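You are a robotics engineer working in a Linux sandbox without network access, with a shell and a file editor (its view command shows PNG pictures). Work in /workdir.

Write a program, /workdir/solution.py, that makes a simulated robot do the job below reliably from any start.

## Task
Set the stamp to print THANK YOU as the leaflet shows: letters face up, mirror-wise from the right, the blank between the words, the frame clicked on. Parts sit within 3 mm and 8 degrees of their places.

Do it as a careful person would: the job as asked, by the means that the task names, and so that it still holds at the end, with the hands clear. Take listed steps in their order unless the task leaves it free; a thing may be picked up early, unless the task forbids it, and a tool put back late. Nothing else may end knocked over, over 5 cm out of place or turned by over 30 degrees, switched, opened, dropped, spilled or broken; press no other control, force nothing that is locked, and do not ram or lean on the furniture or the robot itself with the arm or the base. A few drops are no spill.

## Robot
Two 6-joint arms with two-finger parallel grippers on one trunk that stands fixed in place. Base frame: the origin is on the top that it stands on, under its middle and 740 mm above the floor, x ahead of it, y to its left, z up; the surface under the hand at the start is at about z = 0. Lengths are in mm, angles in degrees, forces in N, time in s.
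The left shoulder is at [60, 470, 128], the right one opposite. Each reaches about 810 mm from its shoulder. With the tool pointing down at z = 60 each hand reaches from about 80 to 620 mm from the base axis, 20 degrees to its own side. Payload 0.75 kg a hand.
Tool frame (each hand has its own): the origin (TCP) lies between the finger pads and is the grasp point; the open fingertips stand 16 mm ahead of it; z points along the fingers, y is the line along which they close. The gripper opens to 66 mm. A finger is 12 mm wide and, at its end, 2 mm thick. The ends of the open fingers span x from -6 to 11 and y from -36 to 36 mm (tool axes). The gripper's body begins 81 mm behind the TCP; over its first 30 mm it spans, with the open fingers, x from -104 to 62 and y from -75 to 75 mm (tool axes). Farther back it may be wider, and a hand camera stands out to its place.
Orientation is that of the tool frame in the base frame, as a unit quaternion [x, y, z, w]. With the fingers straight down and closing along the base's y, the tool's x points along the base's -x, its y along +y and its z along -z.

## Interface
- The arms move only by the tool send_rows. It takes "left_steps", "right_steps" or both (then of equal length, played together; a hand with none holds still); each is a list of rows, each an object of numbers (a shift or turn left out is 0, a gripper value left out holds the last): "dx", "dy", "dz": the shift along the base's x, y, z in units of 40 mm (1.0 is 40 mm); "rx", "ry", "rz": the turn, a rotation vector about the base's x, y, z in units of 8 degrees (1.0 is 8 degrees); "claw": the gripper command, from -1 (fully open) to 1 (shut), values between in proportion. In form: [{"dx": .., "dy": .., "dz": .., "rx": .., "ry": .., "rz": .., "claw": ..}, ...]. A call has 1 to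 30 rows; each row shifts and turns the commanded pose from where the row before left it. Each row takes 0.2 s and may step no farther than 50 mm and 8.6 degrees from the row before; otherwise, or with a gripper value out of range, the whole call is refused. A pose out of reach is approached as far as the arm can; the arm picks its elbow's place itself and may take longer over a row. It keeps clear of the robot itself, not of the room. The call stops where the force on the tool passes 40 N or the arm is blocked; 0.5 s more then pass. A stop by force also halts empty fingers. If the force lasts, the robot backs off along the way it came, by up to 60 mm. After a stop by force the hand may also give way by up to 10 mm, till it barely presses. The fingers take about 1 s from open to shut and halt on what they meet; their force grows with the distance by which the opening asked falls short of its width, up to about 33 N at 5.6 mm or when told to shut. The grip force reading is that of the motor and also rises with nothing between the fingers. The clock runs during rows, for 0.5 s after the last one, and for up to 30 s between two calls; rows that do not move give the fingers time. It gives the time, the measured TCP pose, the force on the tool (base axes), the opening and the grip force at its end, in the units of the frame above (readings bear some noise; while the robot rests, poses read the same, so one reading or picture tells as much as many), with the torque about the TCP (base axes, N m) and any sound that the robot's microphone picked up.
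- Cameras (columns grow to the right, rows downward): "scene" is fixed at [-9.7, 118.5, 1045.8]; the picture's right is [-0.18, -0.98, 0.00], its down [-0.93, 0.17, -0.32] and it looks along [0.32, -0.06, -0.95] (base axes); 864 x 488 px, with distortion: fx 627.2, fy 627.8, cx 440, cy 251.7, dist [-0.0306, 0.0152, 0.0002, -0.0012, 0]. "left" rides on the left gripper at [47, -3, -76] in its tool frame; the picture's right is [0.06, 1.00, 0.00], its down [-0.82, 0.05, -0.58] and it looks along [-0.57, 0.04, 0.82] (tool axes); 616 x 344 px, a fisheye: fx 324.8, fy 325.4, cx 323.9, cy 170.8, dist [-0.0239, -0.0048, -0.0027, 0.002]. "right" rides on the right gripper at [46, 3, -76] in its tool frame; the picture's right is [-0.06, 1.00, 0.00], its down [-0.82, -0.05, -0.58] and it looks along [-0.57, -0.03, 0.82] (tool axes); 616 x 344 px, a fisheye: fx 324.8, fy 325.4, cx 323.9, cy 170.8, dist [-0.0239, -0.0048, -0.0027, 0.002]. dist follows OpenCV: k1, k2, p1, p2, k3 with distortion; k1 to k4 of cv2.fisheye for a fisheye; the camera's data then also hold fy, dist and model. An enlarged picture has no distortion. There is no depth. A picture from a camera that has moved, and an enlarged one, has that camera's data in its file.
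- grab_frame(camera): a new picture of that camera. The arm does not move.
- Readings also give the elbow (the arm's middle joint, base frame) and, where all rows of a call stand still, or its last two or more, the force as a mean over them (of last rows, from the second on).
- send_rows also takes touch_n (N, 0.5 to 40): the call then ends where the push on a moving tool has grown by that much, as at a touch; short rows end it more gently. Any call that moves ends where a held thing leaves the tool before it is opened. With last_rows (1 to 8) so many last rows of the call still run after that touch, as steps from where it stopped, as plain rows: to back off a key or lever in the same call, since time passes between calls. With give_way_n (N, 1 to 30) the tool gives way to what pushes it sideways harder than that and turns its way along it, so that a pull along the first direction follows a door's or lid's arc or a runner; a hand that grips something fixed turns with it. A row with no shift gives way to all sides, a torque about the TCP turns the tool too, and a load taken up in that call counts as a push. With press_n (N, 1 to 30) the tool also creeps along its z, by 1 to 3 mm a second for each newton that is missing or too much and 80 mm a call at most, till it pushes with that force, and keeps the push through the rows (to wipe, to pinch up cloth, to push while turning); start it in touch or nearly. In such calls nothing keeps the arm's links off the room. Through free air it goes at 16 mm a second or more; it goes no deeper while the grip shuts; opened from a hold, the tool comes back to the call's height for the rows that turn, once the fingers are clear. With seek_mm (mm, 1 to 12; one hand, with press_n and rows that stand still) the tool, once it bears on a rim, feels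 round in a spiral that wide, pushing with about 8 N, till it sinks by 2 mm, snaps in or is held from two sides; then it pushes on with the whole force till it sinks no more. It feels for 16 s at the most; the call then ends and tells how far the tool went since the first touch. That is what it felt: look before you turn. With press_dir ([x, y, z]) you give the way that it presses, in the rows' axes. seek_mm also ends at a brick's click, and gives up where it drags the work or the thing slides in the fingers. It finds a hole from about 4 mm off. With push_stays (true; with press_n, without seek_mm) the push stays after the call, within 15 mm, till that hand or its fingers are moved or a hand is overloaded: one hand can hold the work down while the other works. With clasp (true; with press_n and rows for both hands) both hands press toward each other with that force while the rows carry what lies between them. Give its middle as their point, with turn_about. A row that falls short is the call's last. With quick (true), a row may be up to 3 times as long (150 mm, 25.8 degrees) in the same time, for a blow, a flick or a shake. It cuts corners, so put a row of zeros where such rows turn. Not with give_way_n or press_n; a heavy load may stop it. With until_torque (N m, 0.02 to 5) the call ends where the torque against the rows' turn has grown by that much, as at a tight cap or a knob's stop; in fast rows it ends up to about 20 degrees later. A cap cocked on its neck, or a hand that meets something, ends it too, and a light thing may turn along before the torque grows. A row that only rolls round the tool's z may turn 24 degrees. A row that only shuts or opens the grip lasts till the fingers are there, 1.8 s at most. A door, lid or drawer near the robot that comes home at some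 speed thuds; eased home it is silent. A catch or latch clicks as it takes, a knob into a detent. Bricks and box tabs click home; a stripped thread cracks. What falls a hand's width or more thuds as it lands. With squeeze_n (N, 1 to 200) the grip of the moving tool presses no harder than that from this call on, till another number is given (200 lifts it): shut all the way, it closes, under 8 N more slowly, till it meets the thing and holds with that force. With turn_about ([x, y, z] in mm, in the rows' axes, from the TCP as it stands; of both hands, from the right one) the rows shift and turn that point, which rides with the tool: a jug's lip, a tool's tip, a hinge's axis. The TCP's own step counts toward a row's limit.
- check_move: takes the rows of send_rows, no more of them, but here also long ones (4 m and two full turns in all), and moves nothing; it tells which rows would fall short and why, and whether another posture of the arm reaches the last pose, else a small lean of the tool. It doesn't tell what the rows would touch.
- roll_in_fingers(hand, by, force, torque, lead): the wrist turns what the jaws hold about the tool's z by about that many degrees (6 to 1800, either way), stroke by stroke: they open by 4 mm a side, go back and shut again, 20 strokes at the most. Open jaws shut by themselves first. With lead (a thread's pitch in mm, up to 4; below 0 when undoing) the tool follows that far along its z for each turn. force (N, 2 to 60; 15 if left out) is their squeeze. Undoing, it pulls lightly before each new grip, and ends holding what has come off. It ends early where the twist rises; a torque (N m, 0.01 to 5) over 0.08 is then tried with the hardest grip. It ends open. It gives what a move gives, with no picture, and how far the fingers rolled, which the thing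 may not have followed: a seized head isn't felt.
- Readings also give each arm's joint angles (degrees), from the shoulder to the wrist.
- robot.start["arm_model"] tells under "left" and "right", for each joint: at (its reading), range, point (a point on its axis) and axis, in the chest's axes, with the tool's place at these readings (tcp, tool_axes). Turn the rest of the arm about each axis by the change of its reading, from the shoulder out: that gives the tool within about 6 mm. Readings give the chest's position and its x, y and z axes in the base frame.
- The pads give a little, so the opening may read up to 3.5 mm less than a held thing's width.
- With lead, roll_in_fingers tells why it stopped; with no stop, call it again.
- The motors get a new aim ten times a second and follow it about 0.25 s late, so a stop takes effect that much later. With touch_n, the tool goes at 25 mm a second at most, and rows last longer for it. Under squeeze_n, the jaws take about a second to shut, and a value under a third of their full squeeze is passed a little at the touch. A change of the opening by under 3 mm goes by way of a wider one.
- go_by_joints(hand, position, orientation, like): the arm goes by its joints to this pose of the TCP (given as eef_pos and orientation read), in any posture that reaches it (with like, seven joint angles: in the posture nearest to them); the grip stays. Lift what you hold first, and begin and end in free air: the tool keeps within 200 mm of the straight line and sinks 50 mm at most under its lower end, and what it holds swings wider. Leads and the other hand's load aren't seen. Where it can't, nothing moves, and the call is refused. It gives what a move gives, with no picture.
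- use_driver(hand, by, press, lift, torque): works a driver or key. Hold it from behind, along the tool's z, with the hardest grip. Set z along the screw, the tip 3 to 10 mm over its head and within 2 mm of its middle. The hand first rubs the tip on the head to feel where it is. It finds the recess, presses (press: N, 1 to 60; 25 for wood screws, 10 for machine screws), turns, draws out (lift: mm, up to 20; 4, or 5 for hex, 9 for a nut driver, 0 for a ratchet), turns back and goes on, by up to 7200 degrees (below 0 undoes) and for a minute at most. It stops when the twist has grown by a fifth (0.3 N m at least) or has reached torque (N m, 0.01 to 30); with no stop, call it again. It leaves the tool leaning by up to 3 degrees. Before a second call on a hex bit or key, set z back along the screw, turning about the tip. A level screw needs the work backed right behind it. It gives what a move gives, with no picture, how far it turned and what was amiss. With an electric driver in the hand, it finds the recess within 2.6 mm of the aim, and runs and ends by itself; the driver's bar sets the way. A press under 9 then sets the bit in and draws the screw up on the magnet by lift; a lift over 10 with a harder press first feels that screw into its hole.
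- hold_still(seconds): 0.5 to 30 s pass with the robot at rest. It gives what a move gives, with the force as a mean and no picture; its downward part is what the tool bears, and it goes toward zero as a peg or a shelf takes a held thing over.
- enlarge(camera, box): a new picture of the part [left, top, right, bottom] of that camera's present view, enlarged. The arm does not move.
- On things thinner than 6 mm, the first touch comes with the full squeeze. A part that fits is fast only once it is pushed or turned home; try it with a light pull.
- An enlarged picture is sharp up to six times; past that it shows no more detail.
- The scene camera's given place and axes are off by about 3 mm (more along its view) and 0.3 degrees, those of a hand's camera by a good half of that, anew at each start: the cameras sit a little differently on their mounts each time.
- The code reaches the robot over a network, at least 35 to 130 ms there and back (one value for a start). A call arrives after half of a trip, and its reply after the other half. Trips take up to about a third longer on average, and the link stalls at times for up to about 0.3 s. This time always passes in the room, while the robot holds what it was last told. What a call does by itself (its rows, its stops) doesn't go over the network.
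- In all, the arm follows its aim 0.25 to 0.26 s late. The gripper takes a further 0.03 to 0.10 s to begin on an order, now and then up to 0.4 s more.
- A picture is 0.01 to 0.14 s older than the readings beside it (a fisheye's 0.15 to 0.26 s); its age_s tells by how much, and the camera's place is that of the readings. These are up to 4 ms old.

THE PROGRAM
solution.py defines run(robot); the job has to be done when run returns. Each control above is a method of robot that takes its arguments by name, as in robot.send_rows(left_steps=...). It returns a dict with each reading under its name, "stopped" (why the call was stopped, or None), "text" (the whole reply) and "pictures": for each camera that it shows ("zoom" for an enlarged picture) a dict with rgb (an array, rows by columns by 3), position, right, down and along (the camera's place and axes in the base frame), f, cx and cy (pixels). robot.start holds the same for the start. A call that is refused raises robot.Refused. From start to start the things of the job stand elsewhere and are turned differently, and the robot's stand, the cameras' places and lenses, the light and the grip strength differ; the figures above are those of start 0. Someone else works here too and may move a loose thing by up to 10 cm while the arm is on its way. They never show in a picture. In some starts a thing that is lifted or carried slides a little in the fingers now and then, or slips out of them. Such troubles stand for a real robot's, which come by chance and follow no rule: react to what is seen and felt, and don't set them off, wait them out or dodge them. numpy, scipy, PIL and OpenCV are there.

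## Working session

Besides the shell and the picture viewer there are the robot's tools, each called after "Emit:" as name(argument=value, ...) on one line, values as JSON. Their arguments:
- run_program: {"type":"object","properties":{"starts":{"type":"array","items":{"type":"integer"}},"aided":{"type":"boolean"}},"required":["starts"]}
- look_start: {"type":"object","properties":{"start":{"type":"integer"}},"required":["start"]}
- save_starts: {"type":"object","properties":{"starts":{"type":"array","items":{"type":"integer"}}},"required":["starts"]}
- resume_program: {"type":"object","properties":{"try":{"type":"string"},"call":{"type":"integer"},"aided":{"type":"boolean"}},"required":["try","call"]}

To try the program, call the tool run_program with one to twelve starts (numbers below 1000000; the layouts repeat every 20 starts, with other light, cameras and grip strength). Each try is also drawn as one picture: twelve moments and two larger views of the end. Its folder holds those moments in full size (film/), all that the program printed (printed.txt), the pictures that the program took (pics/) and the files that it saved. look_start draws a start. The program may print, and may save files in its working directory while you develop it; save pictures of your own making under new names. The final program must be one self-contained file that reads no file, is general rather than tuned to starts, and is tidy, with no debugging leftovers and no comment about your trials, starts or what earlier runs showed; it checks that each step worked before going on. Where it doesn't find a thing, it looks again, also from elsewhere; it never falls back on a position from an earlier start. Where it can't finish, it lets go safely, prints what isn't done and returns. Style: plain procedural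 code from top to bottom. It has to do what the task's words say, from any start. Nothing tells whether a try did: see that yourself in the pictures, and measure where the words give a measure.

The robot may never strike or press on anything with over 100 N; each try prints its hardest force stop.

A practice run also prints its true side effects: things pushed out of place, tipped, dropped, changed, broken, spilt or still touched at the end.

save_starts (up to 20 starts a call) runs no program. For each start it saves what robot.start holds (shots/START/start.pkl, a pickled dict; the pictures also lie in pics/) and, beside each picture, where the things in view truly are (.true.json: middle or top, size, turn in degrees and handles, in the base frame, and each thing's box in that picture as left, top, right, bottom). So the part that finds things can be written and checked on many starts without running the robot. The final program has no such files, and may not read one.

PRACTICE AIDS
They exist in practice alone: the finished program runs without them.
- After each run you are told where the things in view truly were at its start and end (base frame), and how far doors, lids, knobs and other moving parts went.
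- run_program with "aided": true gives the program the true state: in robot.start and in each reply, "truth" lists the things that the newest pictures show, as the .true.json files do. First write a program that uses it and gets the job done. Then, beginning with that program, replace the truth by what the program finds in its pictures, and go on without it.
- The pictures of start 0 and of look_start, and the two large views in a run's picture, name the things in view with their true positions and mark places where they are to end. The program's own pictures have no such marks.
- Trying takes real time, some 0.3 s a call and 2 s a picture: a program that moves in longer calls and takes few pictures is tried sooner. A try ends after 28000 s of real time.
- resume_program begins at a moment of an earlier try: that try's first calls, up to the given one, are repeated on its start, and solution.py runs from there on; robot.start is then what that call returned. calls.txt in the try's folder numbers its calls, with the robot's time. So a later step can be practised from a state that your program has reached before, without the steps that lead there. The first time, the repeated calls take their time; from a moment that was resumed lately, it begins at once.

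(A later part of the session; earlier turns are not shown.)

```bash
cd /workdir && cat dev/lg.sh && wc -l runs/014_start43/log.txt && ls runs/014_start43 | head -30 && cat runs/014_start43/printed.txt | head -50
```

```text
#!/bin/bash
# lg.sh run from to [pattern]
sed -E 's/cpu +[0-9]+//; s/ +/ /g; s/\[ /[/g; s/compare_with_seat/cmp/; s/examine_/ex_/; s/ holder \[[^]]*\] h[-0-9.]+ z\[[^]]*\] sc/ sc/; s/z\[-?0.0, -?0.0, 1.0\]/up/g' runs/$1/log.txt | awk -v a=${2:-0} -v b=${3:-99999} '{n=$1; gsub(/\[/,"",n); if (n+0>=a && n+0<=b) print}' | grep -v -E '^\[[0-9 .s]+\] (leaflet|board|[A-Z] \[|blank \[|= survey|insert $|= set_down)' | grep -E "${4:-.}" | cut -c1-190
264 runs/014_start43/log.txt
calls.txt
film
film.png
log.pkl
log.txt
o025_calib.jpg
o029_calib.jpg
o033_exam.jpg
o039_cmp.jpg
o041_cmp.jpg
o043_cmp.jpg
o047_conf.jpg
o051_exam.jpg
o055_exam.jpg
o057_exam.jpg
o061_exam.jpg
o069_setdown.jpg
o072_exam.jpg
o075_exam.jpg
o080_cmp.jpg
o082_cmp.jpg
o084_cmp.jpg
o088_conf.jpg
o093_exam.jpg
o097_cmp.jpg
o099_cmp.jpg
o101_cmp.jpg
o105_conf.jpg
o109_exam.jpg
o114_cmp.jpg
Looking again: stopped in row 2 (right hand): the force on the tool passed its limit at 47 N (the readings are from after the stop); the commanded pose is now the measured one
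Looking again: the O is not where it was
The stamp is set to THANK YOU and the frame is clicked on.
time 759.0 calls 319 cpu 303
```

```bash
cd /workdir && grep -n -E "MISHAP|STOP|stopped" runs/014_start43/log.txt | cut -c1-250; bash dev/lg.sh 014_start43 175 290 | head -120
```

```text
153:[180  396.6s cpu  108]     STOPPED stopped in row 2 (right hand): the force on the tool passed its limit at 47 N (the readings are from after the stop); the commanded pose is now the measured one
154:[180  396.6s cpu  108] MISHAP stopped in row 2 (right hand): the force on the tool passed its limit at 47 N (the readings are from after the stop); the commanded pose is now the measured one
183:[217  506.8s cpu  170] MISHAP the O is not where it was
[175 386.7s ] = approach [-5. 1.9 2.8]
[176 388.9s ] = approach [-3.1 1.8 2.9]
[177 391.1s ] = approach [-1.2 0.7 3.2]
[178 393.5s ] = approach [-3.9 1.5 2.7]
[179 395.7s ] = approach [-2.8 0.8 2.7]
[180 396.6s ] STOPPED stopped in row 2 (right hand): the force on the tool passed its limit at 47 N (the readings are from after the stop); the commanded pose is now the measured one
[180 396.6s ] MISHAP stopped in row 2 (right hand): the force on the tool passed its limit at 47 N (the readings are from after the stop); the commanded pose is now the measured one
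[180 396.6s ] recover 
[183 405.3s ] survey 
[200 405.3s ] holder [242.8 30.6 35.1] h169.0 z[-0.01, -0.0, 1.0]
[200 405.3s ] frame frame [390.5 -42. 23.7] h90.4 z[-0.01, -0.01, 1.0] cl0.00 sc0.00
[200 405.3s ] move_on O [198.9 -224.2 12.6] h-93.9 z[-0.98, 0.07, -0.19] cl1.00 sc0.88
[200 405.3s ] = plan_move right cost 120 seat False grip [0. 11.1 27.6] h90.0 z[-0.0, -0.87, -0.5] tool [169.8 -222.2 18.2] h-3.9 z[0.65, -0.04, -0.75] -> [319.4 129.9 41.4] h-90.0 z[0.0, 0.
[202 473.4s ] = approach [6.7 -1.1 -6.3]
[203 473.4s ] = ex_block O [198.1 -221.8 11.2] h-94.7 z[-0.98, 0.08, -0.18] cl1.00 sc0.85 bias [1.3 0.4 -0.3 -6. 0.7 -1.6]
[204 477.6s ] = approach [1.5 1.4 0.3]
[205 479.0s ] = grasp True open 13.1 held [-1.2 -0.2 -0.8 0.1 0.3 -0.5]
[205 479.0s ] set_down [319.4 138.7 9. ] h180.0 up
[206 485.1s ] = approach [9. 1.3 15.4]
[208 487.4s ] = approach [8.4 5.6 28.6]
[209 489.3s ] = approach [7.3 5.9 26. ]
[210 491.1s ] = approach [3.1 2.8 19. ]
[212 493.8s ] move_on O [319.4 138.7 9. ] h180.0 up cl1.00 sc0.85
[212 493.8s ] = plan_move left cost 9 seat True grip [3. 0. 32.2] h180.0 z[0.0, 0.0, -1.0] tool [316.4 138.7 41.2] h-0.0 z[0.0, 0.0, -1.0] -> [300.9 19.2 55.8] h169.0 z[0.01, 0.0, -1.0]
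[216 506.8s ] = approach [-2.8 1.5 -0.4]
[217 506.8s ] = ex_block None bias [1.1 1.7 -1.9 -2.8 0.7 2.3]
[217 506.8s ] MISHAP the O is not where it was
[217 506.8s ] recover 
[220 515.1s ] survey 
[238 515.1s ] holder [264.2 40.9 35.2] h-146.5 z[0.0, -0.01, 1.0]
[238 515.1s ] frame frame [390.5 -41.9 23.6] h90.4 z[-0.01, -0.0, 1.0] cl0.00 sc0.00
[238 515.1s ] search_further [array([340., 205., 0.])]
[238 515.1s ] survey_again 
[240 576.0s ] survey 
[255 576.0s ] holder [264.2 40.9 35.2] h-146.5 z[0.0, -0.01, 1.0]
[255 576.0s ] frame frame [390.5 -41.9 23.6] h90.4 z[-0.01, -0.0, 1.0] cl0.00 sc0.00
[257 638.8s ] = search_further 
[257 638.8s ] move_on O [309.5 89. 35.8] h2.4 up cl1.00 sc1.25
[257 638.8s ] = plan_move left cost 11 seat True grip [3. 0. 32.2] h180.0 z[0.0, 0.0, -1.0] tool [312.5 89.1 68. ] h-177.6 z[-0.0, -0.0, -1.0] -> [313.8 73.5 55.4] h-146.5 z[-0.0, 0.01, -1.0
[258 643.2s ] = approach [1.6 -0.6 -0.6]
[259 643.2s ] = ex_block O [308.3 90.8 34.5] h1.9 z[0.01, -0.0, 1.0] cl1.00 sc1.15 bias [1.1 1.7 -1.9 -2.8 0.7 2.3]
[260 648.1s ] = approach [-0. -0.6 -0.5]
[261 649.7s ] = grasp True open 13.8 held [-0.3 0. -0.4 -0. -0.4 0.2]
[262 653.0s ] = approach [-0.2 0.2 -0.2]
[263 653.0s ] = cmp W err [-0.1 0.2 39.5 0.4 0.4 0.6] held [-0.4 0.1 -0.5 0.2 -0.4 -0. ] sc [0.87, 0.82, 0.82]
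[264 655.9s ] = approach [0.7 0. -0.6]
[265 655.9s ] = cmp err [-0.7 0.2 16.5 -0.1 -0.1 0.1] held [-0.5 0.1 -0.3 0.2 -0.4 -0.1] sc [0.85, 0.73, 0.73]
[267 658.2s ] = cmp err [-0.4 0.2 5.7 -0.3 -0.2 -0. ] held [-0.5 0.1 -0.3 0.1 -0.3 -0. ] sc [0.84, 0.72, 0.72]
[270 662.5s ] = insert True
[271 662.5s ] = confirm_seat [-0.3 -0.1 0.2 0.3 0.3 -0.3] seated ('T', 'H', 'A', 'N', 'K', 'blank', 'Y', 'O') sc [0.73, 0.73, 0.92]
[271 662.5s ] move_on U [229. -141.4 9. ] h-125.3 up cl1.00 sc1.13
[271 662.5s ] = plan_move right cost 39 seat True grip [1.5 -0. 32.8] h-0.0 z[-0.41, 0.0, -0.91] tool [228.1 -142.7 41.8] h-125.3 z[0.23, 0.33, -0.91] -> [324.3 82.8 54.6] h-147.1 z[0.33, 0.
[274 671.6s ] = approach [-4.8 -12.1 -21.5]
[275 671.6s ] = ex_block U [229.2 -140.2 12.4] h-125.5 z[0.0, -0.01, 1.0] cl1.00 sc1.20 bias [1.3 0.4 -0.3 -6. 0.7 -1.6]
[276 674.5s ] = approach [0.1 -4.9 -10.8]
[277 676.9s ] = approach [-0.7 -3.1 -7. ]
[278 679.3s ] = approach [-0.8 -1.2 -5.1]
[279 681.7s ] = approach [-1. -0.9 -2.5]
[280 683.2s ] = grasp True open 13.8 held [-2.4 0. -1.7 0. -0.4 0.2]
[281 687.0s ] = approach [-7. 1.2 -8.1]
[282 687.0s ] = cmp W err [2.4 -7.6 23.4 0.8 -1.7 1.1] held [-5.2 -0.2 0.4 -0. -0.4 -0.2] sc [0.77, 0.77, 0.78]
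[283 690.0s ] = approach [0.1 -0.5 -0.6]
[284 690.0s ] = cmp err [0.2 0.2 15.5 0.2 0.1 -0.1] held [-5.1 -0.2 0.1 0.1 -0.4 -0.3] sc [0.7, 0.7, 0.69]
[286 692.8s ] = cmp err [0.2 -0.4 7.9 0.5 0.2 0.1] held [-5.1 -0.2 0.1 0.1 -0.4 -0.3] sc [0.69, 0.69, 0.66]
[289 698.0s ] = insert True
[290 698.0s ] = confirm_seat [0.5 0.1 0.2 0.6 -0.1 -0.3] seated ('T', 'H', 'A', 'N', 'K', 'blank', 'Y', 'O', 'U') sc [0.71, 0.71, 0.89]
[290 698.0s ] check_letters 
```

View /workdir/runs/014_start43/film.png

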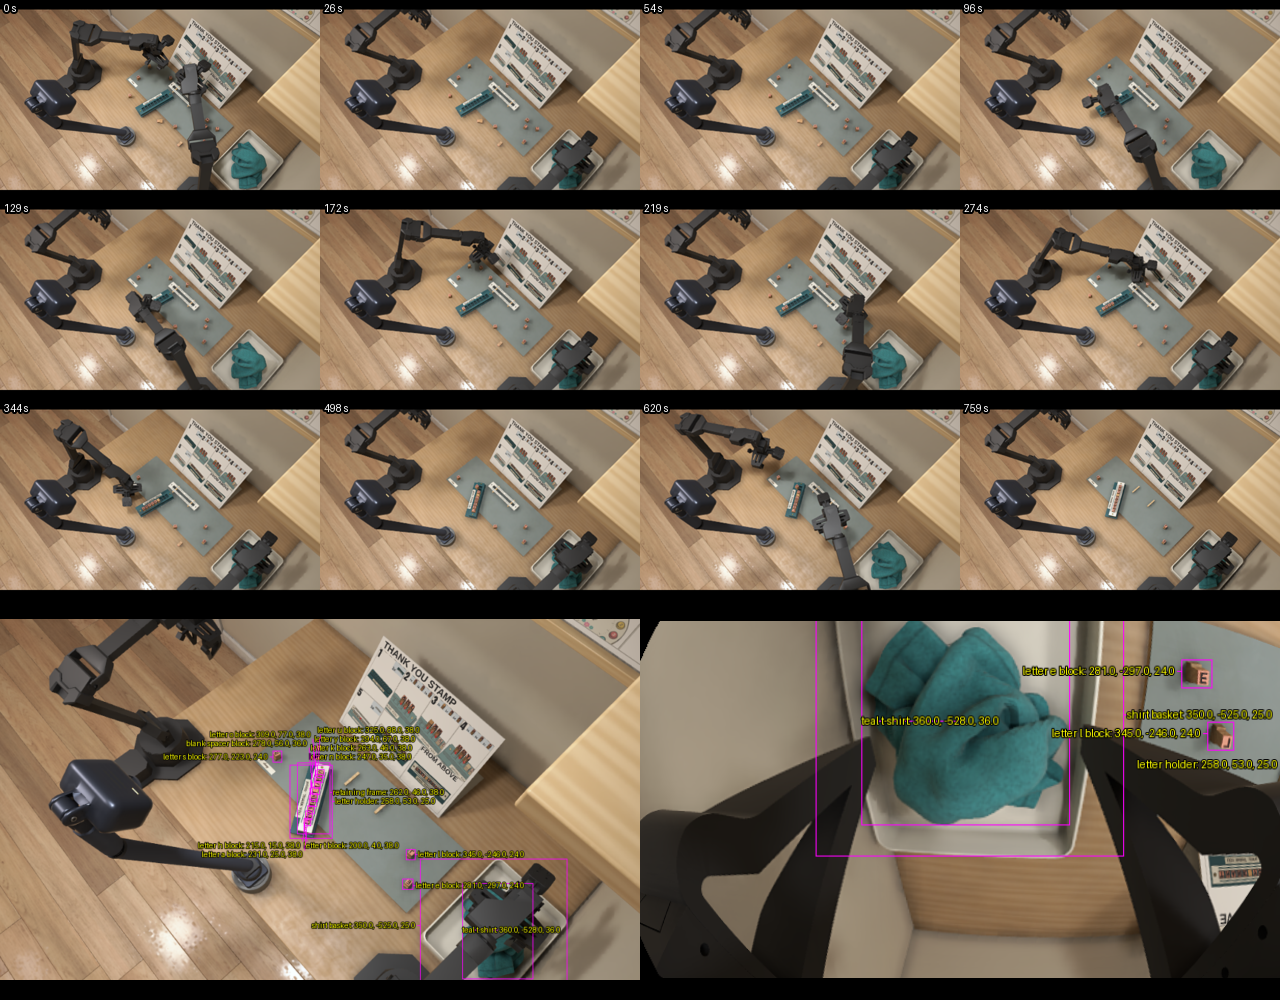

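```bash
cd /workdir && sed -n 150,186p runs/014_start43/log.txt | sed -E 's/cpu +[0-9]+//; s/ +/ /g' | cut -c1-260; ls runs/014_start43/pics | sed -n 1,400p | grep png | awk -F_ '$1>=170 && $1<=222' | tr '\n' ' '; sed -n 172,215p runs/014_start43/calls.txt | cut -c1-200
```

```text
[177 391.1s ] = approach [-1.2 0.7 3.2]
[178 393.5s ] = approach [-3.9 1.5 2.7]
[179 395.7s ] = approach [-2.8 0.8 2.7]
[180 396.6s ] STOPPED stopped in row 2 (right hand): the force on the tool passed its limit at 47 N (the readings are from after the stop); the commanded pose is now the measured one
[180 396.6s ] MISHAP stopped in row 2 (right hand): the force on the tool passed its limit at 47 N (the readings are from after the stop); the commanded pose is now the measured one
[180 396.6s ] recover 
[183 405.3s ] survey 
[200 405.3s ] holder [242.8 30.6 35.1] h169.0 z[-0.01, -0.0, 1.0]
[200 405.3s ] frame frame [390.5 -42. 23.7] h90.4 z[-0.01, -0.01, 1.0] cl0.00 sc0.00
[200 405.3s ] leaflet [493.2 -21.1 0. ] h-91.5 z[-0.87, 0.02, 0.5]
[200 405.3s ] board [345.8 -41.5 9. ] h90.3 z[0.0, 0.0, 1.0]
[200 405.3s ] O [ 198.9 -224.2 12.6] h-93.9 z[-0.98, 0.07, -0.19] cl1.00 sc0.88
[200 405.3s ] U [ 228.9 -141.6 9. ] h-125.3 z[0.0, -0.0, 1.0] cl1.00 sc1.13
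[200 405.3s ] L [ 346.6 -252.1 9. ] h94.5 z[-0.0, 0.0, 1.0] cl1.00 sc1.14
[200 405.3s ] S [279.3 217.7 9. ] h-99.2 z[-0.0, -0.0, 1.0] cl1.00 sc1.17
[200 405.3s ] E [ 281.7 -302.5 9. ] h-83.6 z[-0.0, 0.0, 1.0] cl1.00 sc1.20
[200 405.3s ] = survey 
[200 405.3s ] move_on O [ 198.9 -224.2 12.6] h-93.9 z[-0.98, 0.07, -0.19] cl1.00 sc0.88
[200 405.3s ] = plan_move right cost 120 seat False grip [ 0. 11.1 27.6] h90.0 z[-0.0, -0.87, -0.5] tool [ 169.8 -222.2 18.2] h-3.9 z[0.65, -0.04, -0.75] -> [319.4 129.9 41.4] h-90.0 z[0.0, 0.69, -0.72]
[202 473.4s ] = approach [ 6.7 -1.1 -6.3]
[203 473.4s ] = examine_block O [ 198.1 -221.8 11.2] h-94.7 z[-0.98, 0.08, -0.18] cl1.00 sc0.85 bias [ 1.3 0.4 -0.3 -6. 0.7 -1.6]
[204 477.6s ] = approach [1.5 1.4 0.3]
[205 479.0s ] = grasp True open 13.1 held [-1.2 -0.2 -0.8 0.1 0.3 -0.5]
[205 479.0s ] set_down [319.4 138.7 9. ] h180.0 z[0.0, 0.0, 1.0]
[206 485.1s ] = approach [ 9. 1.3 15.4]
[208 487.4s ] = approach [ 8.4 5.6 28.6]
[209 489.3s ] = approach [ 7.3 5.9 26. ]
[210 491.1s ] = approach [ 3.1 2.8 19. ]
[212 493.8s ] = set_down 
[212 493.8s ] move_on O [319.4 138.7 9. ] h180.0 z[0.0, 0.0, 1.0] cl1.00 sc0.85
[212 493.8s ] = plan_move left cost 9 seat True grip [ 3. 0. 32.2] h180.0 z[0.0, 0.0, -1.0] tool [316.4 138.7 41.2] h-0.0 z[0.0, 0.0, -1.0] -> [300.9 19.2 55.8] h169.0 z[0.01, 0.0, -1.0]
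[216 506.8s ] = approach [-2.8 1.5 -0.4]
[217 506.8s ] = examine_block None bias [ 1.1 1.7 -1.9 -2.8 0.7 2.3]
[217 506.8s ] MISHAP the O is not where it was
[217 506.8s ] recover 
[220 515.1s ] survey 
[238 515.1s ] holder [264.2 40.9 35.2] h-146.5 z[0.0, -0.01, 1.0]
170_zoom.png 176_zoom.png 178_zoom.png 181_zoom.png 183_zoom.png 187_zoom.png 189_zoom.png 195_zoom.png 197_zoom.png 199_zoom.png 203_zoom.png 209_zoom.png 220_zoom.png 221_zoom.png 222_zoom.png 172 381.1 s send_rows
173 382.5 s send_rows
174 382.6 s enlarge
175 386.7 s send_rows
176 388.9 s send_rows
177 391.1 s send_rows
178 393.5 s send_rows
179 395.7 s send_rows
180 396.6 s send_rows
181 398.0 s send_rows
182 404.4 s send_rows
183 405.3 s go_by_joints
184 405.4 s enlarge
185 405.5 s enlarge
186 406.1 s enlarge
187 407.7 s enlarge
188 411.1 s enlarge
189 415.4 s enlarge
190 418.0 s enlarge
191 419.5 s enlarge
192 422.1 s enlarge
193 427.7 s enlarge
194 432.4 s enlarge
195 436.2 s enlarge
196 437.8 s enlarge
197 438.5 s enlarge
198 440.8 s enlarge
199 445.6 s enlarge
200 453.3 s enlarge
201 472.0 s send_rows
202 473.4 s send_rows
203 473.5 s enlarge
204 477.6 s send_rows
205 479.0 s send_rows
206 485.1 s send_rows
207 485.2 s enlarge
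208 487.4 s send_rows
209 489.3 s send_rows
210 491.1 s send_rows
211 492.4 s send_rows
212 493.8 s send_rows
213 498.4 s send_rows
214 499.3 s go_by_joints
215 506.0 s send_rows
```

```bash
cd /workdir && sed -n 128,150p runs/014_start43/log.txt | sed -E 's/cpu +[0-9]+//; s/ +/ /g' | cut -c1-260; ls runs/014_start43/*.jpg | awk -F/ '{print $3}' | tr '\n' ' '; ls runs/014_start43/film
```

```text
[153 333.1s ] = insert True
[154 333.1s ] = confirm_seat [-0. 0.3 0. 0.1 0.3 -0. ] seated ('T', 'H', 'A', 'N', 'K', 'blank') sc [0.82, 0.82, 0.87]
[154 333.1s ] move_on Y [170. 165.2 0. ] h-128.1 z[-0.0, 0.0, 1.0] cl1.00 sc1.12
[154 333.1s ] = plan_move left cost 9 seat True grip [ 3. 0. 32.2] h180.0 z[0.0, 0.0, -1.0] tool [168.1 162.8 32.2] h51.9 z[0.0, -0.0, -1.0] -> [273.6 22.7 57.2] h-11.0 z[-0.01, -0.01, -1.0]
[155 337.8s ] = approach [-0.4 0.5 0.9]
[156 337.8s ] = examine_block Y [168. 163.4 2.2] h-128.8 z[-0.0, 0.0, 1.0] cl1.00 sc1.07 bias [ 1.1 1.7 -1.9 -2.8 0.7 2.3]
[157 340.8s ] = approach [ 1.3 -0.8 1.6]
[159 343.7s ] = grasp True open 13.8 held [-0.5 0.3 -0.8 -0.4 -0.2 0. ]
[159 343.7s ] insert 
[160 348.0s ] = approach [ 0.1 -0.1 -2.5]
[161 348.0s ] = compare_with_seat W err [ 0.2 2.5 39. 0.1 -0.5 0.2] held [-0.7 0.3 -0.3 -0.4 -0.7 -0.2] holder [240.1 31.7 34.3] h168.9 z[0.01, 0.01, 1.0] sc [0.87, 0.85, 0.86]
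[162 351.4s ] = approach [-0.5 -0.8 0.5]
[163 351.4s ] = compare_with_seat err [ 0.5 0.9 17.1 -0. -0.2 0.1] held [-0.8 0.3 -0.3 -0.4 -0.8 -0.2] holder [240.1 31.6 34.3] h169.0 z[0.01, 0.01, 1.0] sc [0.86, 0.82, 0.82]
[165 353.7s ] = compare_with_seat err [-0. 0.4 6.8 0.1 0.7 0.2] held [-0.4 0.3 -0.3 -0.4 -0.1 -0.1] holder [240.1 31.4 33.8] h168.8 z[0.01, 0.01, 1.0] sc [0.84, 0.81, 0.81]
[168 358.3s ] = insert True
[169 358.3s ] = confirm_seat [-0. -0.1 0.2 0.2 0. -0.1] seated ('T', 'H', 'A', 'N', 'K', 'blank', 'Y') sc [0.82, 0.82, 0.91]
[169 358.3s ] move_on O [ 199.6 -222.9 13.9] h-92.9 z[-0.99, 0.05, -0.16] cl1.00 sc0.98
[169 358.3s ] = plan_move right cost 112 seat False grip [ 0. 7.6 25.6] h90.0 z[-0.0, -0.87, -0.5] tool [ 173.2 -221.5 17.2] h-3.2 z[0.63, -0.03, -0.77] -> [319.4 132.7 38.6] h-90.0 z[0.0, 0.69, -0.72]
[173 382.5s ] = approach [-1.1 1.8 2. ]
[174 382.5s ] = examine_block O [ 197.3 -220.3 10.4] h-93.9 z[-0.97, 0.07, -0.25] cl1.00 sc0.86 bias [ 1.3 0.4 -0.3 -5.7 0. -1.9]
[175 386.7s ] = approach [-5. 1.9 2.8]
[176 388.9s ] = approach [-3.1 1.8 2.9]
[177 391.1s ] = approach [-1.2 0.7 3.2]
o025_calib.jpg o029_calib.jpg o033_exam.jpg o039_cmp.jpg o041_cmp.jpg o043_cmp.jpg o047_conf.jpg o051_exam.jpg o055_exam.jpg o057_exam.jpg o061_exam.jpg o069_setdown.jpg o072_exam.jpg o075_exam.jpg o080_cmp.jpg o082_cmp.jpg o084_cmp.jpg o088_conf.jpg o093_exam.jpg o097_cmp.jpg o099_cmp.jpg o101_cmp.jpg o105_conf.jpg o109_exam.jpg o114_cmp.jpg o116_cmp.jpg o118_cmp.jpg o122_conf.jpg o124_exam.jpg o128_cmp.jpg o130_cmp.jpg o132_cmp.jpg o136_conf.jpg o139_exam.jpg o144_cmp.jpg o146_cmp.jpg o148_cmp.jpg o150_cmp.jpg o154_conf.jpg o156_exam.jpg o161_cmp.jpg o163_cmp.jpg o165_cmp.jpg o169_conf.jpg o174_exam.jpg o180_mishap.jpg o203_exam.jpg o212_setdown.jpg o217_exam.jpg o217_mishap.jpg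 o257_search.jpg o259_exam.jpg o263_cmp.jpg o265_cmp.jpg o267_cmp.jpg o271_conf.jpg o275_exam.jpg o282_cmp.jpg o284_cmp.jpg o286_cmp.jpg o290_conf.jpg o294_row.jpg o296_examf.jpg o302_cmp.jpg o304_cmp.jpg o306_cmp.jpg o308_cmp.jpg o312_conf.jpg 00_0s.png
01_26s.png
02_54s.png
03_96s.png
04_129s.png
05_172s.png
06_219s.png
07_274s.png
08_344s.png
09_498s.png
10_620s.png
11_759s.png
```

```bash
cd /workdir && wc -l dev/src/* && cat dev/src/10_base.py dev/src/20_models.py
```

```text
   62 dev/src/10_base.py
  221 dev/src/20_models.py
  237 dev/src/30_vision.py
  311 dev/src/40_motion.py
  224 dev/src/45_plan.py
  306 dev/src/50_survey.py
  478 dev/src/70_job.py
 1839 total
"""Set the stamp to THANK YOU and click the frame on.

Lengths are in mm and angles in degrees. A pose is a 4 x 4 matrix in the base frame.
"""
from functools import cache
from itertools import pairwise, product
from types import SimpleNamespace as Record

import cv2
import numpy as np
from numpy.lib.stride_tricks import sliding_window_view
from scipy.spatial.transform import Rotation

EX, EY, EZ = np.eye(3)
inv = np.linalg.inv
norm = np.linalg.norm


# ---------------------------------------------------------------- poses

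def pose(place=(0, 0, 0), axes=np.eye(3)):
    T = np.eye(4)
    T[:3, :3], T[:3, 3] = axes, place
    return T


def turn(vector):
    return cv2.Rodrigues(np.radians(np.array(vector, float)))[0]


def spin(vector):
    return pose(axes=turn(vector))


def apply(T, points):
    return np.asarray(points) @ T[:3, :3].T + T[:3, 3]


def difference(A, B):
    """The shift and the rotation vector that take pose B to pose A."""
    rotation = Rotation.from_matrix(A[:3, :3] @ B[:3, :3].T)
    return np.r_[A[:3, 3] - B[:3, 3], rotation.as_rotvec(degrees=True)]


def moved(T, step):
    return pose(T[:3, 3] + step[:3], turn(step[3:]) @ T[:3, :3])


def raised(T, height):
    return pose(height * EZ) @ T


def angle(a, b):
    return np.degrees(np.arctan2(norm(np.cross(a, b)), np.dot(a, b)))


def heading(T):
    return np.degrees(np.arctan2(T[1, 0], T[0, 0]))


def corners(low, high):
    return np.array(list(product(*zip(low, high))), float)
# ---------------------------------------------------------------- shapes of the parts
# A block's origin is the middle of its foot's underside; its y is the letter's "up".
# The holder's origin is the middle of the pocket row on its top; the label lies toward -y.
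# The origins of the frame and of the board are the middles of their tops.
# The leaflet's origin is the middle of its page's lower edge; its y runs up the page.

WORD = ["T", "H", "A", "N", "K", "blank", "Y", "O", "U"]
PARTS = WORD + ["frame"]
SPARES = {"S", "L", "E"}
SYMMETRIC = {"N", "O", "blank", "frame", None}
PITCH = 18.8
POCKET_DEPTH = 12.0
HOLDER_HEIGHT = 26.0
BOARD_HEIGHT = 9.0
LETTER_HEIGHT = 29.3
FRAME_THICKNESS = 6.0
PIN_X, PIN_HEIGHT = 95.2, 6.0
BATTEN_HEIGHT = 8.0
BLOCK_MIDDLE = np.array([0, 0, 14.0])
BLOCK_CORNERS = np.vstack([corners((-7.2, -10.4, 0), (7.2, 10.4, 11.6)), corners((-6.9, -7.4, 26), (6.9, 7.4, 28.1)),
                           corners((-4, -5, 29), (4, 5, LETTER_HEIGHT))])
RESTING_TILTS = 0 * EX, 90 * EY, -90 * EY, 101 * EX, -101 * EX, 180 * EX
FRAME_CORNERS = corners((-104, -20, -FRAME_THICKNESS), (104, 20, 0))
HOLDER_UNDERSIDE = np.array(list(product(range(-105, 106, 15), (-40, 24), [-HOLDER_HEIGHT])), float)
BOARD_BOX = (-310, -120, -BOARD_HEIGHT), (310, 120, 0)


def mirrored(half):
    return half + [(-x, y) for x, y in half[::-1] if x]


def oval(a, b, y=0, start=0, stop=360, count=16):
    t = np.radians(np.linspace(start, stop, count, endpoint=stop - start != 360))
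    c, s = np.cos(t), np.sin(t)
    return list(zip(a * np.sign(c) * abs(c) ** .9, y + b * np.sign(s) * abs(s) ** .9))


# Outlines of the mirrored type, as seen from above.
GLYPHS = {
    "T": [mirrored([(4.16, 5.58), (4.16, 3.79), (1.01, 3.79), (1.01, -5.58)])],
    "H": [mirrored([(2.16, 1.2), (2.16, 5.58), (4.19, 5.58), (4.19, -5.58), (2.16, -5.58), (2.16, -.77)])],
    "A": [mirrored([(1.23, 5.58), (4.79, -5.58), (2.77, -5.58), (1.9, -2.73)]),
          [(0, 3.93), (1.39, -.95), (-1.39, -.95)]],
    "N": [[(4.18, 5.58), (1.8, 5.58), (-2.41, -2.96), (-2.41, 5.58), (-4.18, 5.58), (-4.18, -5.58),
           (-1.8, -5.58), (2.41, 2.96), (2.41, -5.58), (4.18, -5.58)]],
    "K": [[(4.57, 5.58), (2.52, 5.58), (2.52, .56), (-1.9, 5.58), (-4.26, 5.58), (-.05, .87),
           (-4.57, -5.58), (-2.21, -5.58), (1.34, -.43), (2.52, -1.48), (2.52, -5.58), (4.57, -5.58)]],
    "Y": [mirrored([(0, .87), (2.34, 5.58), (4.5, 5.58), (1.03, -1.02), (1.03, -5.58)])],
    "O": [oval(4.95, 5.61, count=20), oval(2.84, 3.79)],
    "U": [[(-4.26, 5.58)] + oval(4.28, 4.39, -1.22, 180, 360, 9) + [(4.26, 5.58), (2.23, 5.58)]
          + oval(2.23, 2.55, -1.17, 360, 180, 7) + [(-2.23, 5.58)]],
    "S": [[(-4.01, 2.96), (-2.98, 4.79), (-1.54, 5.46), (0, 5.61), (1.75, 5.36), (3.18, 4.39), (3.85, 2.65),
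           (3.29, .92), (1.85, -.2), (-1.34, -1.17), (-2.26, -2.14), (-1.85, -3.37), (0, -3.83), (1.64, -3.42),
           (2.36, -2.24), (4.26, -2.55), (3.29, -4.49), (1.85, -5.36), (0, -5.61), (-2.05, -5.3), (-3.59, -4.18),
           (-4.28, -2.35), (-3.7, -.51), (-2.05, .61), (1.03, 1.48), (1.85, 2.55), (1.44, 3.57), (0, 3.98),
           (-1.44, 3.62), (-2.11, 2.65)]],
    "L": [[(3.62, 5.58), (1.54, 5.58), (1.54, -3.75), (-3.62, -3.75), (-3.62, -5.58), (3.62, -5.58)]],
    "E": [[(4.06, 5.58), (-3.7, 5.58), (-3.7, 3.77), (1.95, 3.77), (1.95, .97), (-3.29, .97), (-3.29, -.84),
           (1.95, -.84), (1.95, -3.75), (-4.06, -3.75), (-4.06, -5.58), (4.06, -5.58)]],
}


def edge(a, b, face1=EZ, face2=EZ, radius=0, spacing=1.5, weight=1):
    """Points along an edge. Columns: place, direction, the two face normals, radius, weight."""
    a, b = np.array(a, float), np.array(b, float)
    length = norm(b - a)
    along = (b - a) / length
    trim = min(radius + .4, length / 4)
    count = max(1, round((length - 2 * trim) / spacing))
    steps = trim + (length - 2 * trim) * (np.arange(count) + .5) / count
    points = a + steps[:, None] * along - radius * (face1 + face2)
    rest = np.r_[along, face1, face2, radius, weight * min(1, length / spacing)]
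    return np.hstack([points, np.tile(rest, (count, 1))])


def polygon_edges(points, z, **style):
    return [edge((*a, z), (*b, z), **style) for a, b in zip(points, points[1:] + points[:1])]


def rectangle_edges(x0, x1, y0, y1, z, **style):
    return polygon_edges([(x0, y0), (x1, y0), (x1, y1), (x0, y1)], z, **style)


def box_edges(low, high, top=True, bottom=True, **style):
    ends, edges = np.array([low, high], float), []
    for k, si, sj in product(range(3), (0, 1), (0, 1)):
        i, j = (k + 1) % 3, (k + 2) % 3
        a, b = ends.copy()
        a[[i, j]] = b[[i, j]] = ends[si, i], ends[sj, j]
        if k == 2 or (top if a[2] == high[2] else bottom):
            edges.append(edge(a, b, np.eye(3)[i] * (2 * si - 1), np.eye(3)[j] * (2 * sj - 1), **style))
    return edges


def shape(edges, boxes=(), border=None):
    """A part: its edges, the boxes that it fills, and for a large one pairs of points across its border."""
    return Record(edges=np.vstack(edges), border=border,
                  boxes=[(np.add(low, shrink), np.subtract(high, shrink)) for low, high, shrink in boxes])


def border(half, band, tone, middle=(0, 0)):
    """Points just inside and outside a rectangle, and the mix of red, green and blue that is higher inside."""
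    ring = np.vstack(rectangle_edges(-1, 1, -1, 1, 0, spacing=.08))[:, :3]
    inside, outside = (ring * [*np.add(half, offset), 0] + [*middle, 0] for offset in (-band, 2 * band))
    return Record(inside=inside, outside=outside, tone=tone, least=0)


def holder_ends():
    """Where the holder's teal gives way to the label, to a pin or to the ground: all that its pockets don't repeat."""
    pairs = [((65, y, -19), (58, y, -17.6)) for y in range(-38, -25, 2)]
    pairs += [((100, y, 0), (113, y, z)) for y, z in product((-15, -8, 8, 15), (0, -HOLDER_HEIGHT))]
    pairs += [((100, y, -19), (114, y, -HOLDER_HEIGHT)) for y in (-37, -31)]
    pairs += [((PIN_X + x, y, 0), (PIN_X + x / 5, y / 12, PIN_HEIGHT)) for x, y in product((-4, 4), (-9, 9))]
    inside, outside = np.vstack([pairs, np.multiply(pairs, (-1, 1, 1))]).transpose(1, 0, 2)
    return Record(inside=inside, outside=outside, tone=(-2, 1, 1), least=.45)


@cache
def block_shape(letter):
    """A block; with the letter None, one whose letter is not known."""
    foot, head = ((-7.15, -10.6, 0), (7.15, 10.6, 11.65)), ((-7.2, -7.52, 11.65), (7.2, 7.52, 26.3))
    pad = (-6.88, -7.36, 26.3), (6.88, 7.36, 28.15)
    edges = box_edges(*foot, radius=1.3) + box_edges(*head, top=letter == "blank", bottom=False, radius=.95)
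    edges += [edge((-6.5, 7.52 * s, 11.65), (6.5, 7.52 * s, 11.65), s * EY, EZ) for s in (1, -1)]
    boxes = [(*foot, .55), ((*head[0][:2], 0), head[1], .4)]
    if letter != "blank":
        edges += box_edges(*pad, bottom=False)
        for out, across in ((EX, EY), (-EX, EY), (EY, EX), (-EY, EX)):
            middle, half = out * pad[1] + pad[0][2] * EZ, across * pad[1]
            edges.append(edge(middle - half, middle + half, out, out))
        boxes.append(((*pad[0][:2], 25), pad[1], .05))
    for outline in GLYPHS.get(letter, []):
        edges += polygon_edges(outline, LETTER_HEIGHT)
    return shape(edges, boxes)


def seat(name):
    """The pose of a part in the holder: the word's first letter is on the right."""
    return pose((0, 0, FRAME_THICKNESS) if name == "frame" else ((4 - WORD.index(name)) * PITCH, 0, -POCKET_DEPTH))


@cache
def holder_shape(seated=()):
    """The holder, with the parts of these names in their seats."""
    body, plate = ((-104, -20, -17.6), (104, 20, 0)), ((-108.4, -42.1, -HOLDER_HEIGHT), (108.4, 26, -19))
    edges = box_edges(*body, bottom=False, spacing=4) + box_edges(*plate, radius=2, spacing=6, weight=.4)
    edges += rectangle_edges(-60.1, 60.1, -39.5, -22.4, -17.6, spacing=3)
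    boxes = [(*body, .1), (*plate, .7)]
    for x in PITCH * np.arange(-4, 5):
        edges += rectangle_edges(x - 7.92, x + 7.92, -11.49, 11.49, 0, spacing=3)
    for name in seated:
        part, place = shape_of(name), seat(name)[:3, 3]
        lowest, weight = {"frame": (-1, 1), "blank": (25, .4)}.get(name, (28, .4))
        edges.append(part.edges[part.edges[:, 2] > lowest] * np.r_[np.ones(13), weight] + np.r_[place, np.zeros(11)])
        boxes += [(low + place, high + place, 0) for low, high in part.boxes]
    return shape(edges, boxes, holder_ends())


@cache
def frame_shape():
    edges = box_edges((-104, -20, -FRAME_THICKNESS), (104, 20, 0), spacing=4)
    edges += rectangle_edges(-83.5, 83.5, -8.5, 8.5, 0, spacing=4)
    boxes = []
    for s in (1, -1):
        edges += rectangle_edges(-82.2, 82.2, 14.5 * s - 1, 14.5 * s + 1, 0, spacing=6)
        edges += polygon_edges([(PIN_X * s + x, y) for x, y in oval(3.55, 3.55, count=12)], 0)
        boxes.append(((-104, 14.25 * s - 5.75, -FRAME_THICKNESS), (104, 14.25 * s + 5.75, 0), .1))
        boxes.append(((93.75 * s - 10.25, -20, -FRAME_THICKNESS), (93.75 * s + 10.25, 20, 0), .1))
    return shape(edges, boxes, border((104, 20), 3, (0, 0, 1)))


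@cache
def board_shape():
    edges = []
    for s, z in product((1, -1), (0, -BOARD_HEIGHT)):
        edges += [edge((-310, 120 * s, z), (310, 120 * s, z), EY * s, EY * s if z else EZ, spacing=10),
                  edge((310 * s, -120, z), (310 * s, 120, z), EX * s, EX * s if z else EZ, spacing=4)]
    battens = [((x - 5, y - 29, 0), (x + 5, y + 29, BATTEN_HEIGHT), 0) for x, y in product((-59, 59), (-45, 45))]
    return shape(edges, battens, border(BOARD_BOX[1][:2], 10, (-1, 0, 1)))


@cache
def leaflet_shape():
    edges = rectangle_edges(-210, 210, 0, 305, 0, spacing=6) + rectangle_edges(55, 196, 53, 97, 0, spacing=6)
    rules = (-201, 142, 201, 142), (-100, 8, -100, 274), (51, 8, 51, 142), (0, 142, 0, 274), (100, 142, 100, 274)
    edges += [edge((x0, y0, 0), (x1, y1, 0), spacing=12) for x0, y0, x1, y1 in rules]
    return shape(edges, [((-210, 0, -4), (210, 305, 0), .5)], border((210, 152), 4, (0, 0, 1), (0, 152)))


def shape_of(name):
    return frame_shape() if name == "frame" else block_shape(name)


def corners_of(name):
    return FRAME_CORNERS if name == "frame" else BLOCK_CORNERS


@cache
def hand_points(opening):
    """Points of the hand in the tool's frame, each with the gap that it has to keep."""
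    points = []
    for back, across, side, outer in product((0, 4, 8, 13, 19, 26, 34, 43, 53, 64), (-1, 0, 1), (1, -1), (0, 1)):
        half_width, thickness = 5 + .22 * back, 2 + .24 * back + .003 * back ** 2
        points.append((3 + across * half_width, side * (opening / 2 + outer * thickness), 16 - back, .07 * back))
    rail, wrist_body = ((-22, -76, -100), (28, 76, -77)), ((-34, -34, -230), (34, 34, -100))
    camera, housing = ((30, -16, -100), (58, 16, -77)), ((-108, -26, -140), (-34, 26, -100))
    for low, high in (rail, wrist_body, camera, housing):
        axes = [np.linspace(a, b, (b - a) // 18 + 2) for a, b in zip(low, high)]
        points += [(*point, 7) for point in product(*axes)]
    return np.array(points)


def fingers_shape(opening):
    """The fingers' outline as the hand camera sees it, in the tool's frame."""
    edges = []
    for s in (1, -1):
        inner, outer = s * opening / 2, s * (opening / 2 + 2)
        edges += [edge((-1.8, inner, 16), (-8.4, inner + .3 * s, -20), -EZ, -EZ),
                  edge((8.05, outer, 16), (17.15, outer + 8.75 * s, -20), EX, EX),
                  edge((-1.8, inner, 16), (8.05, inner, 16), -EZ, -EZ, spacing=.5)]
    return shape(edges)
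```

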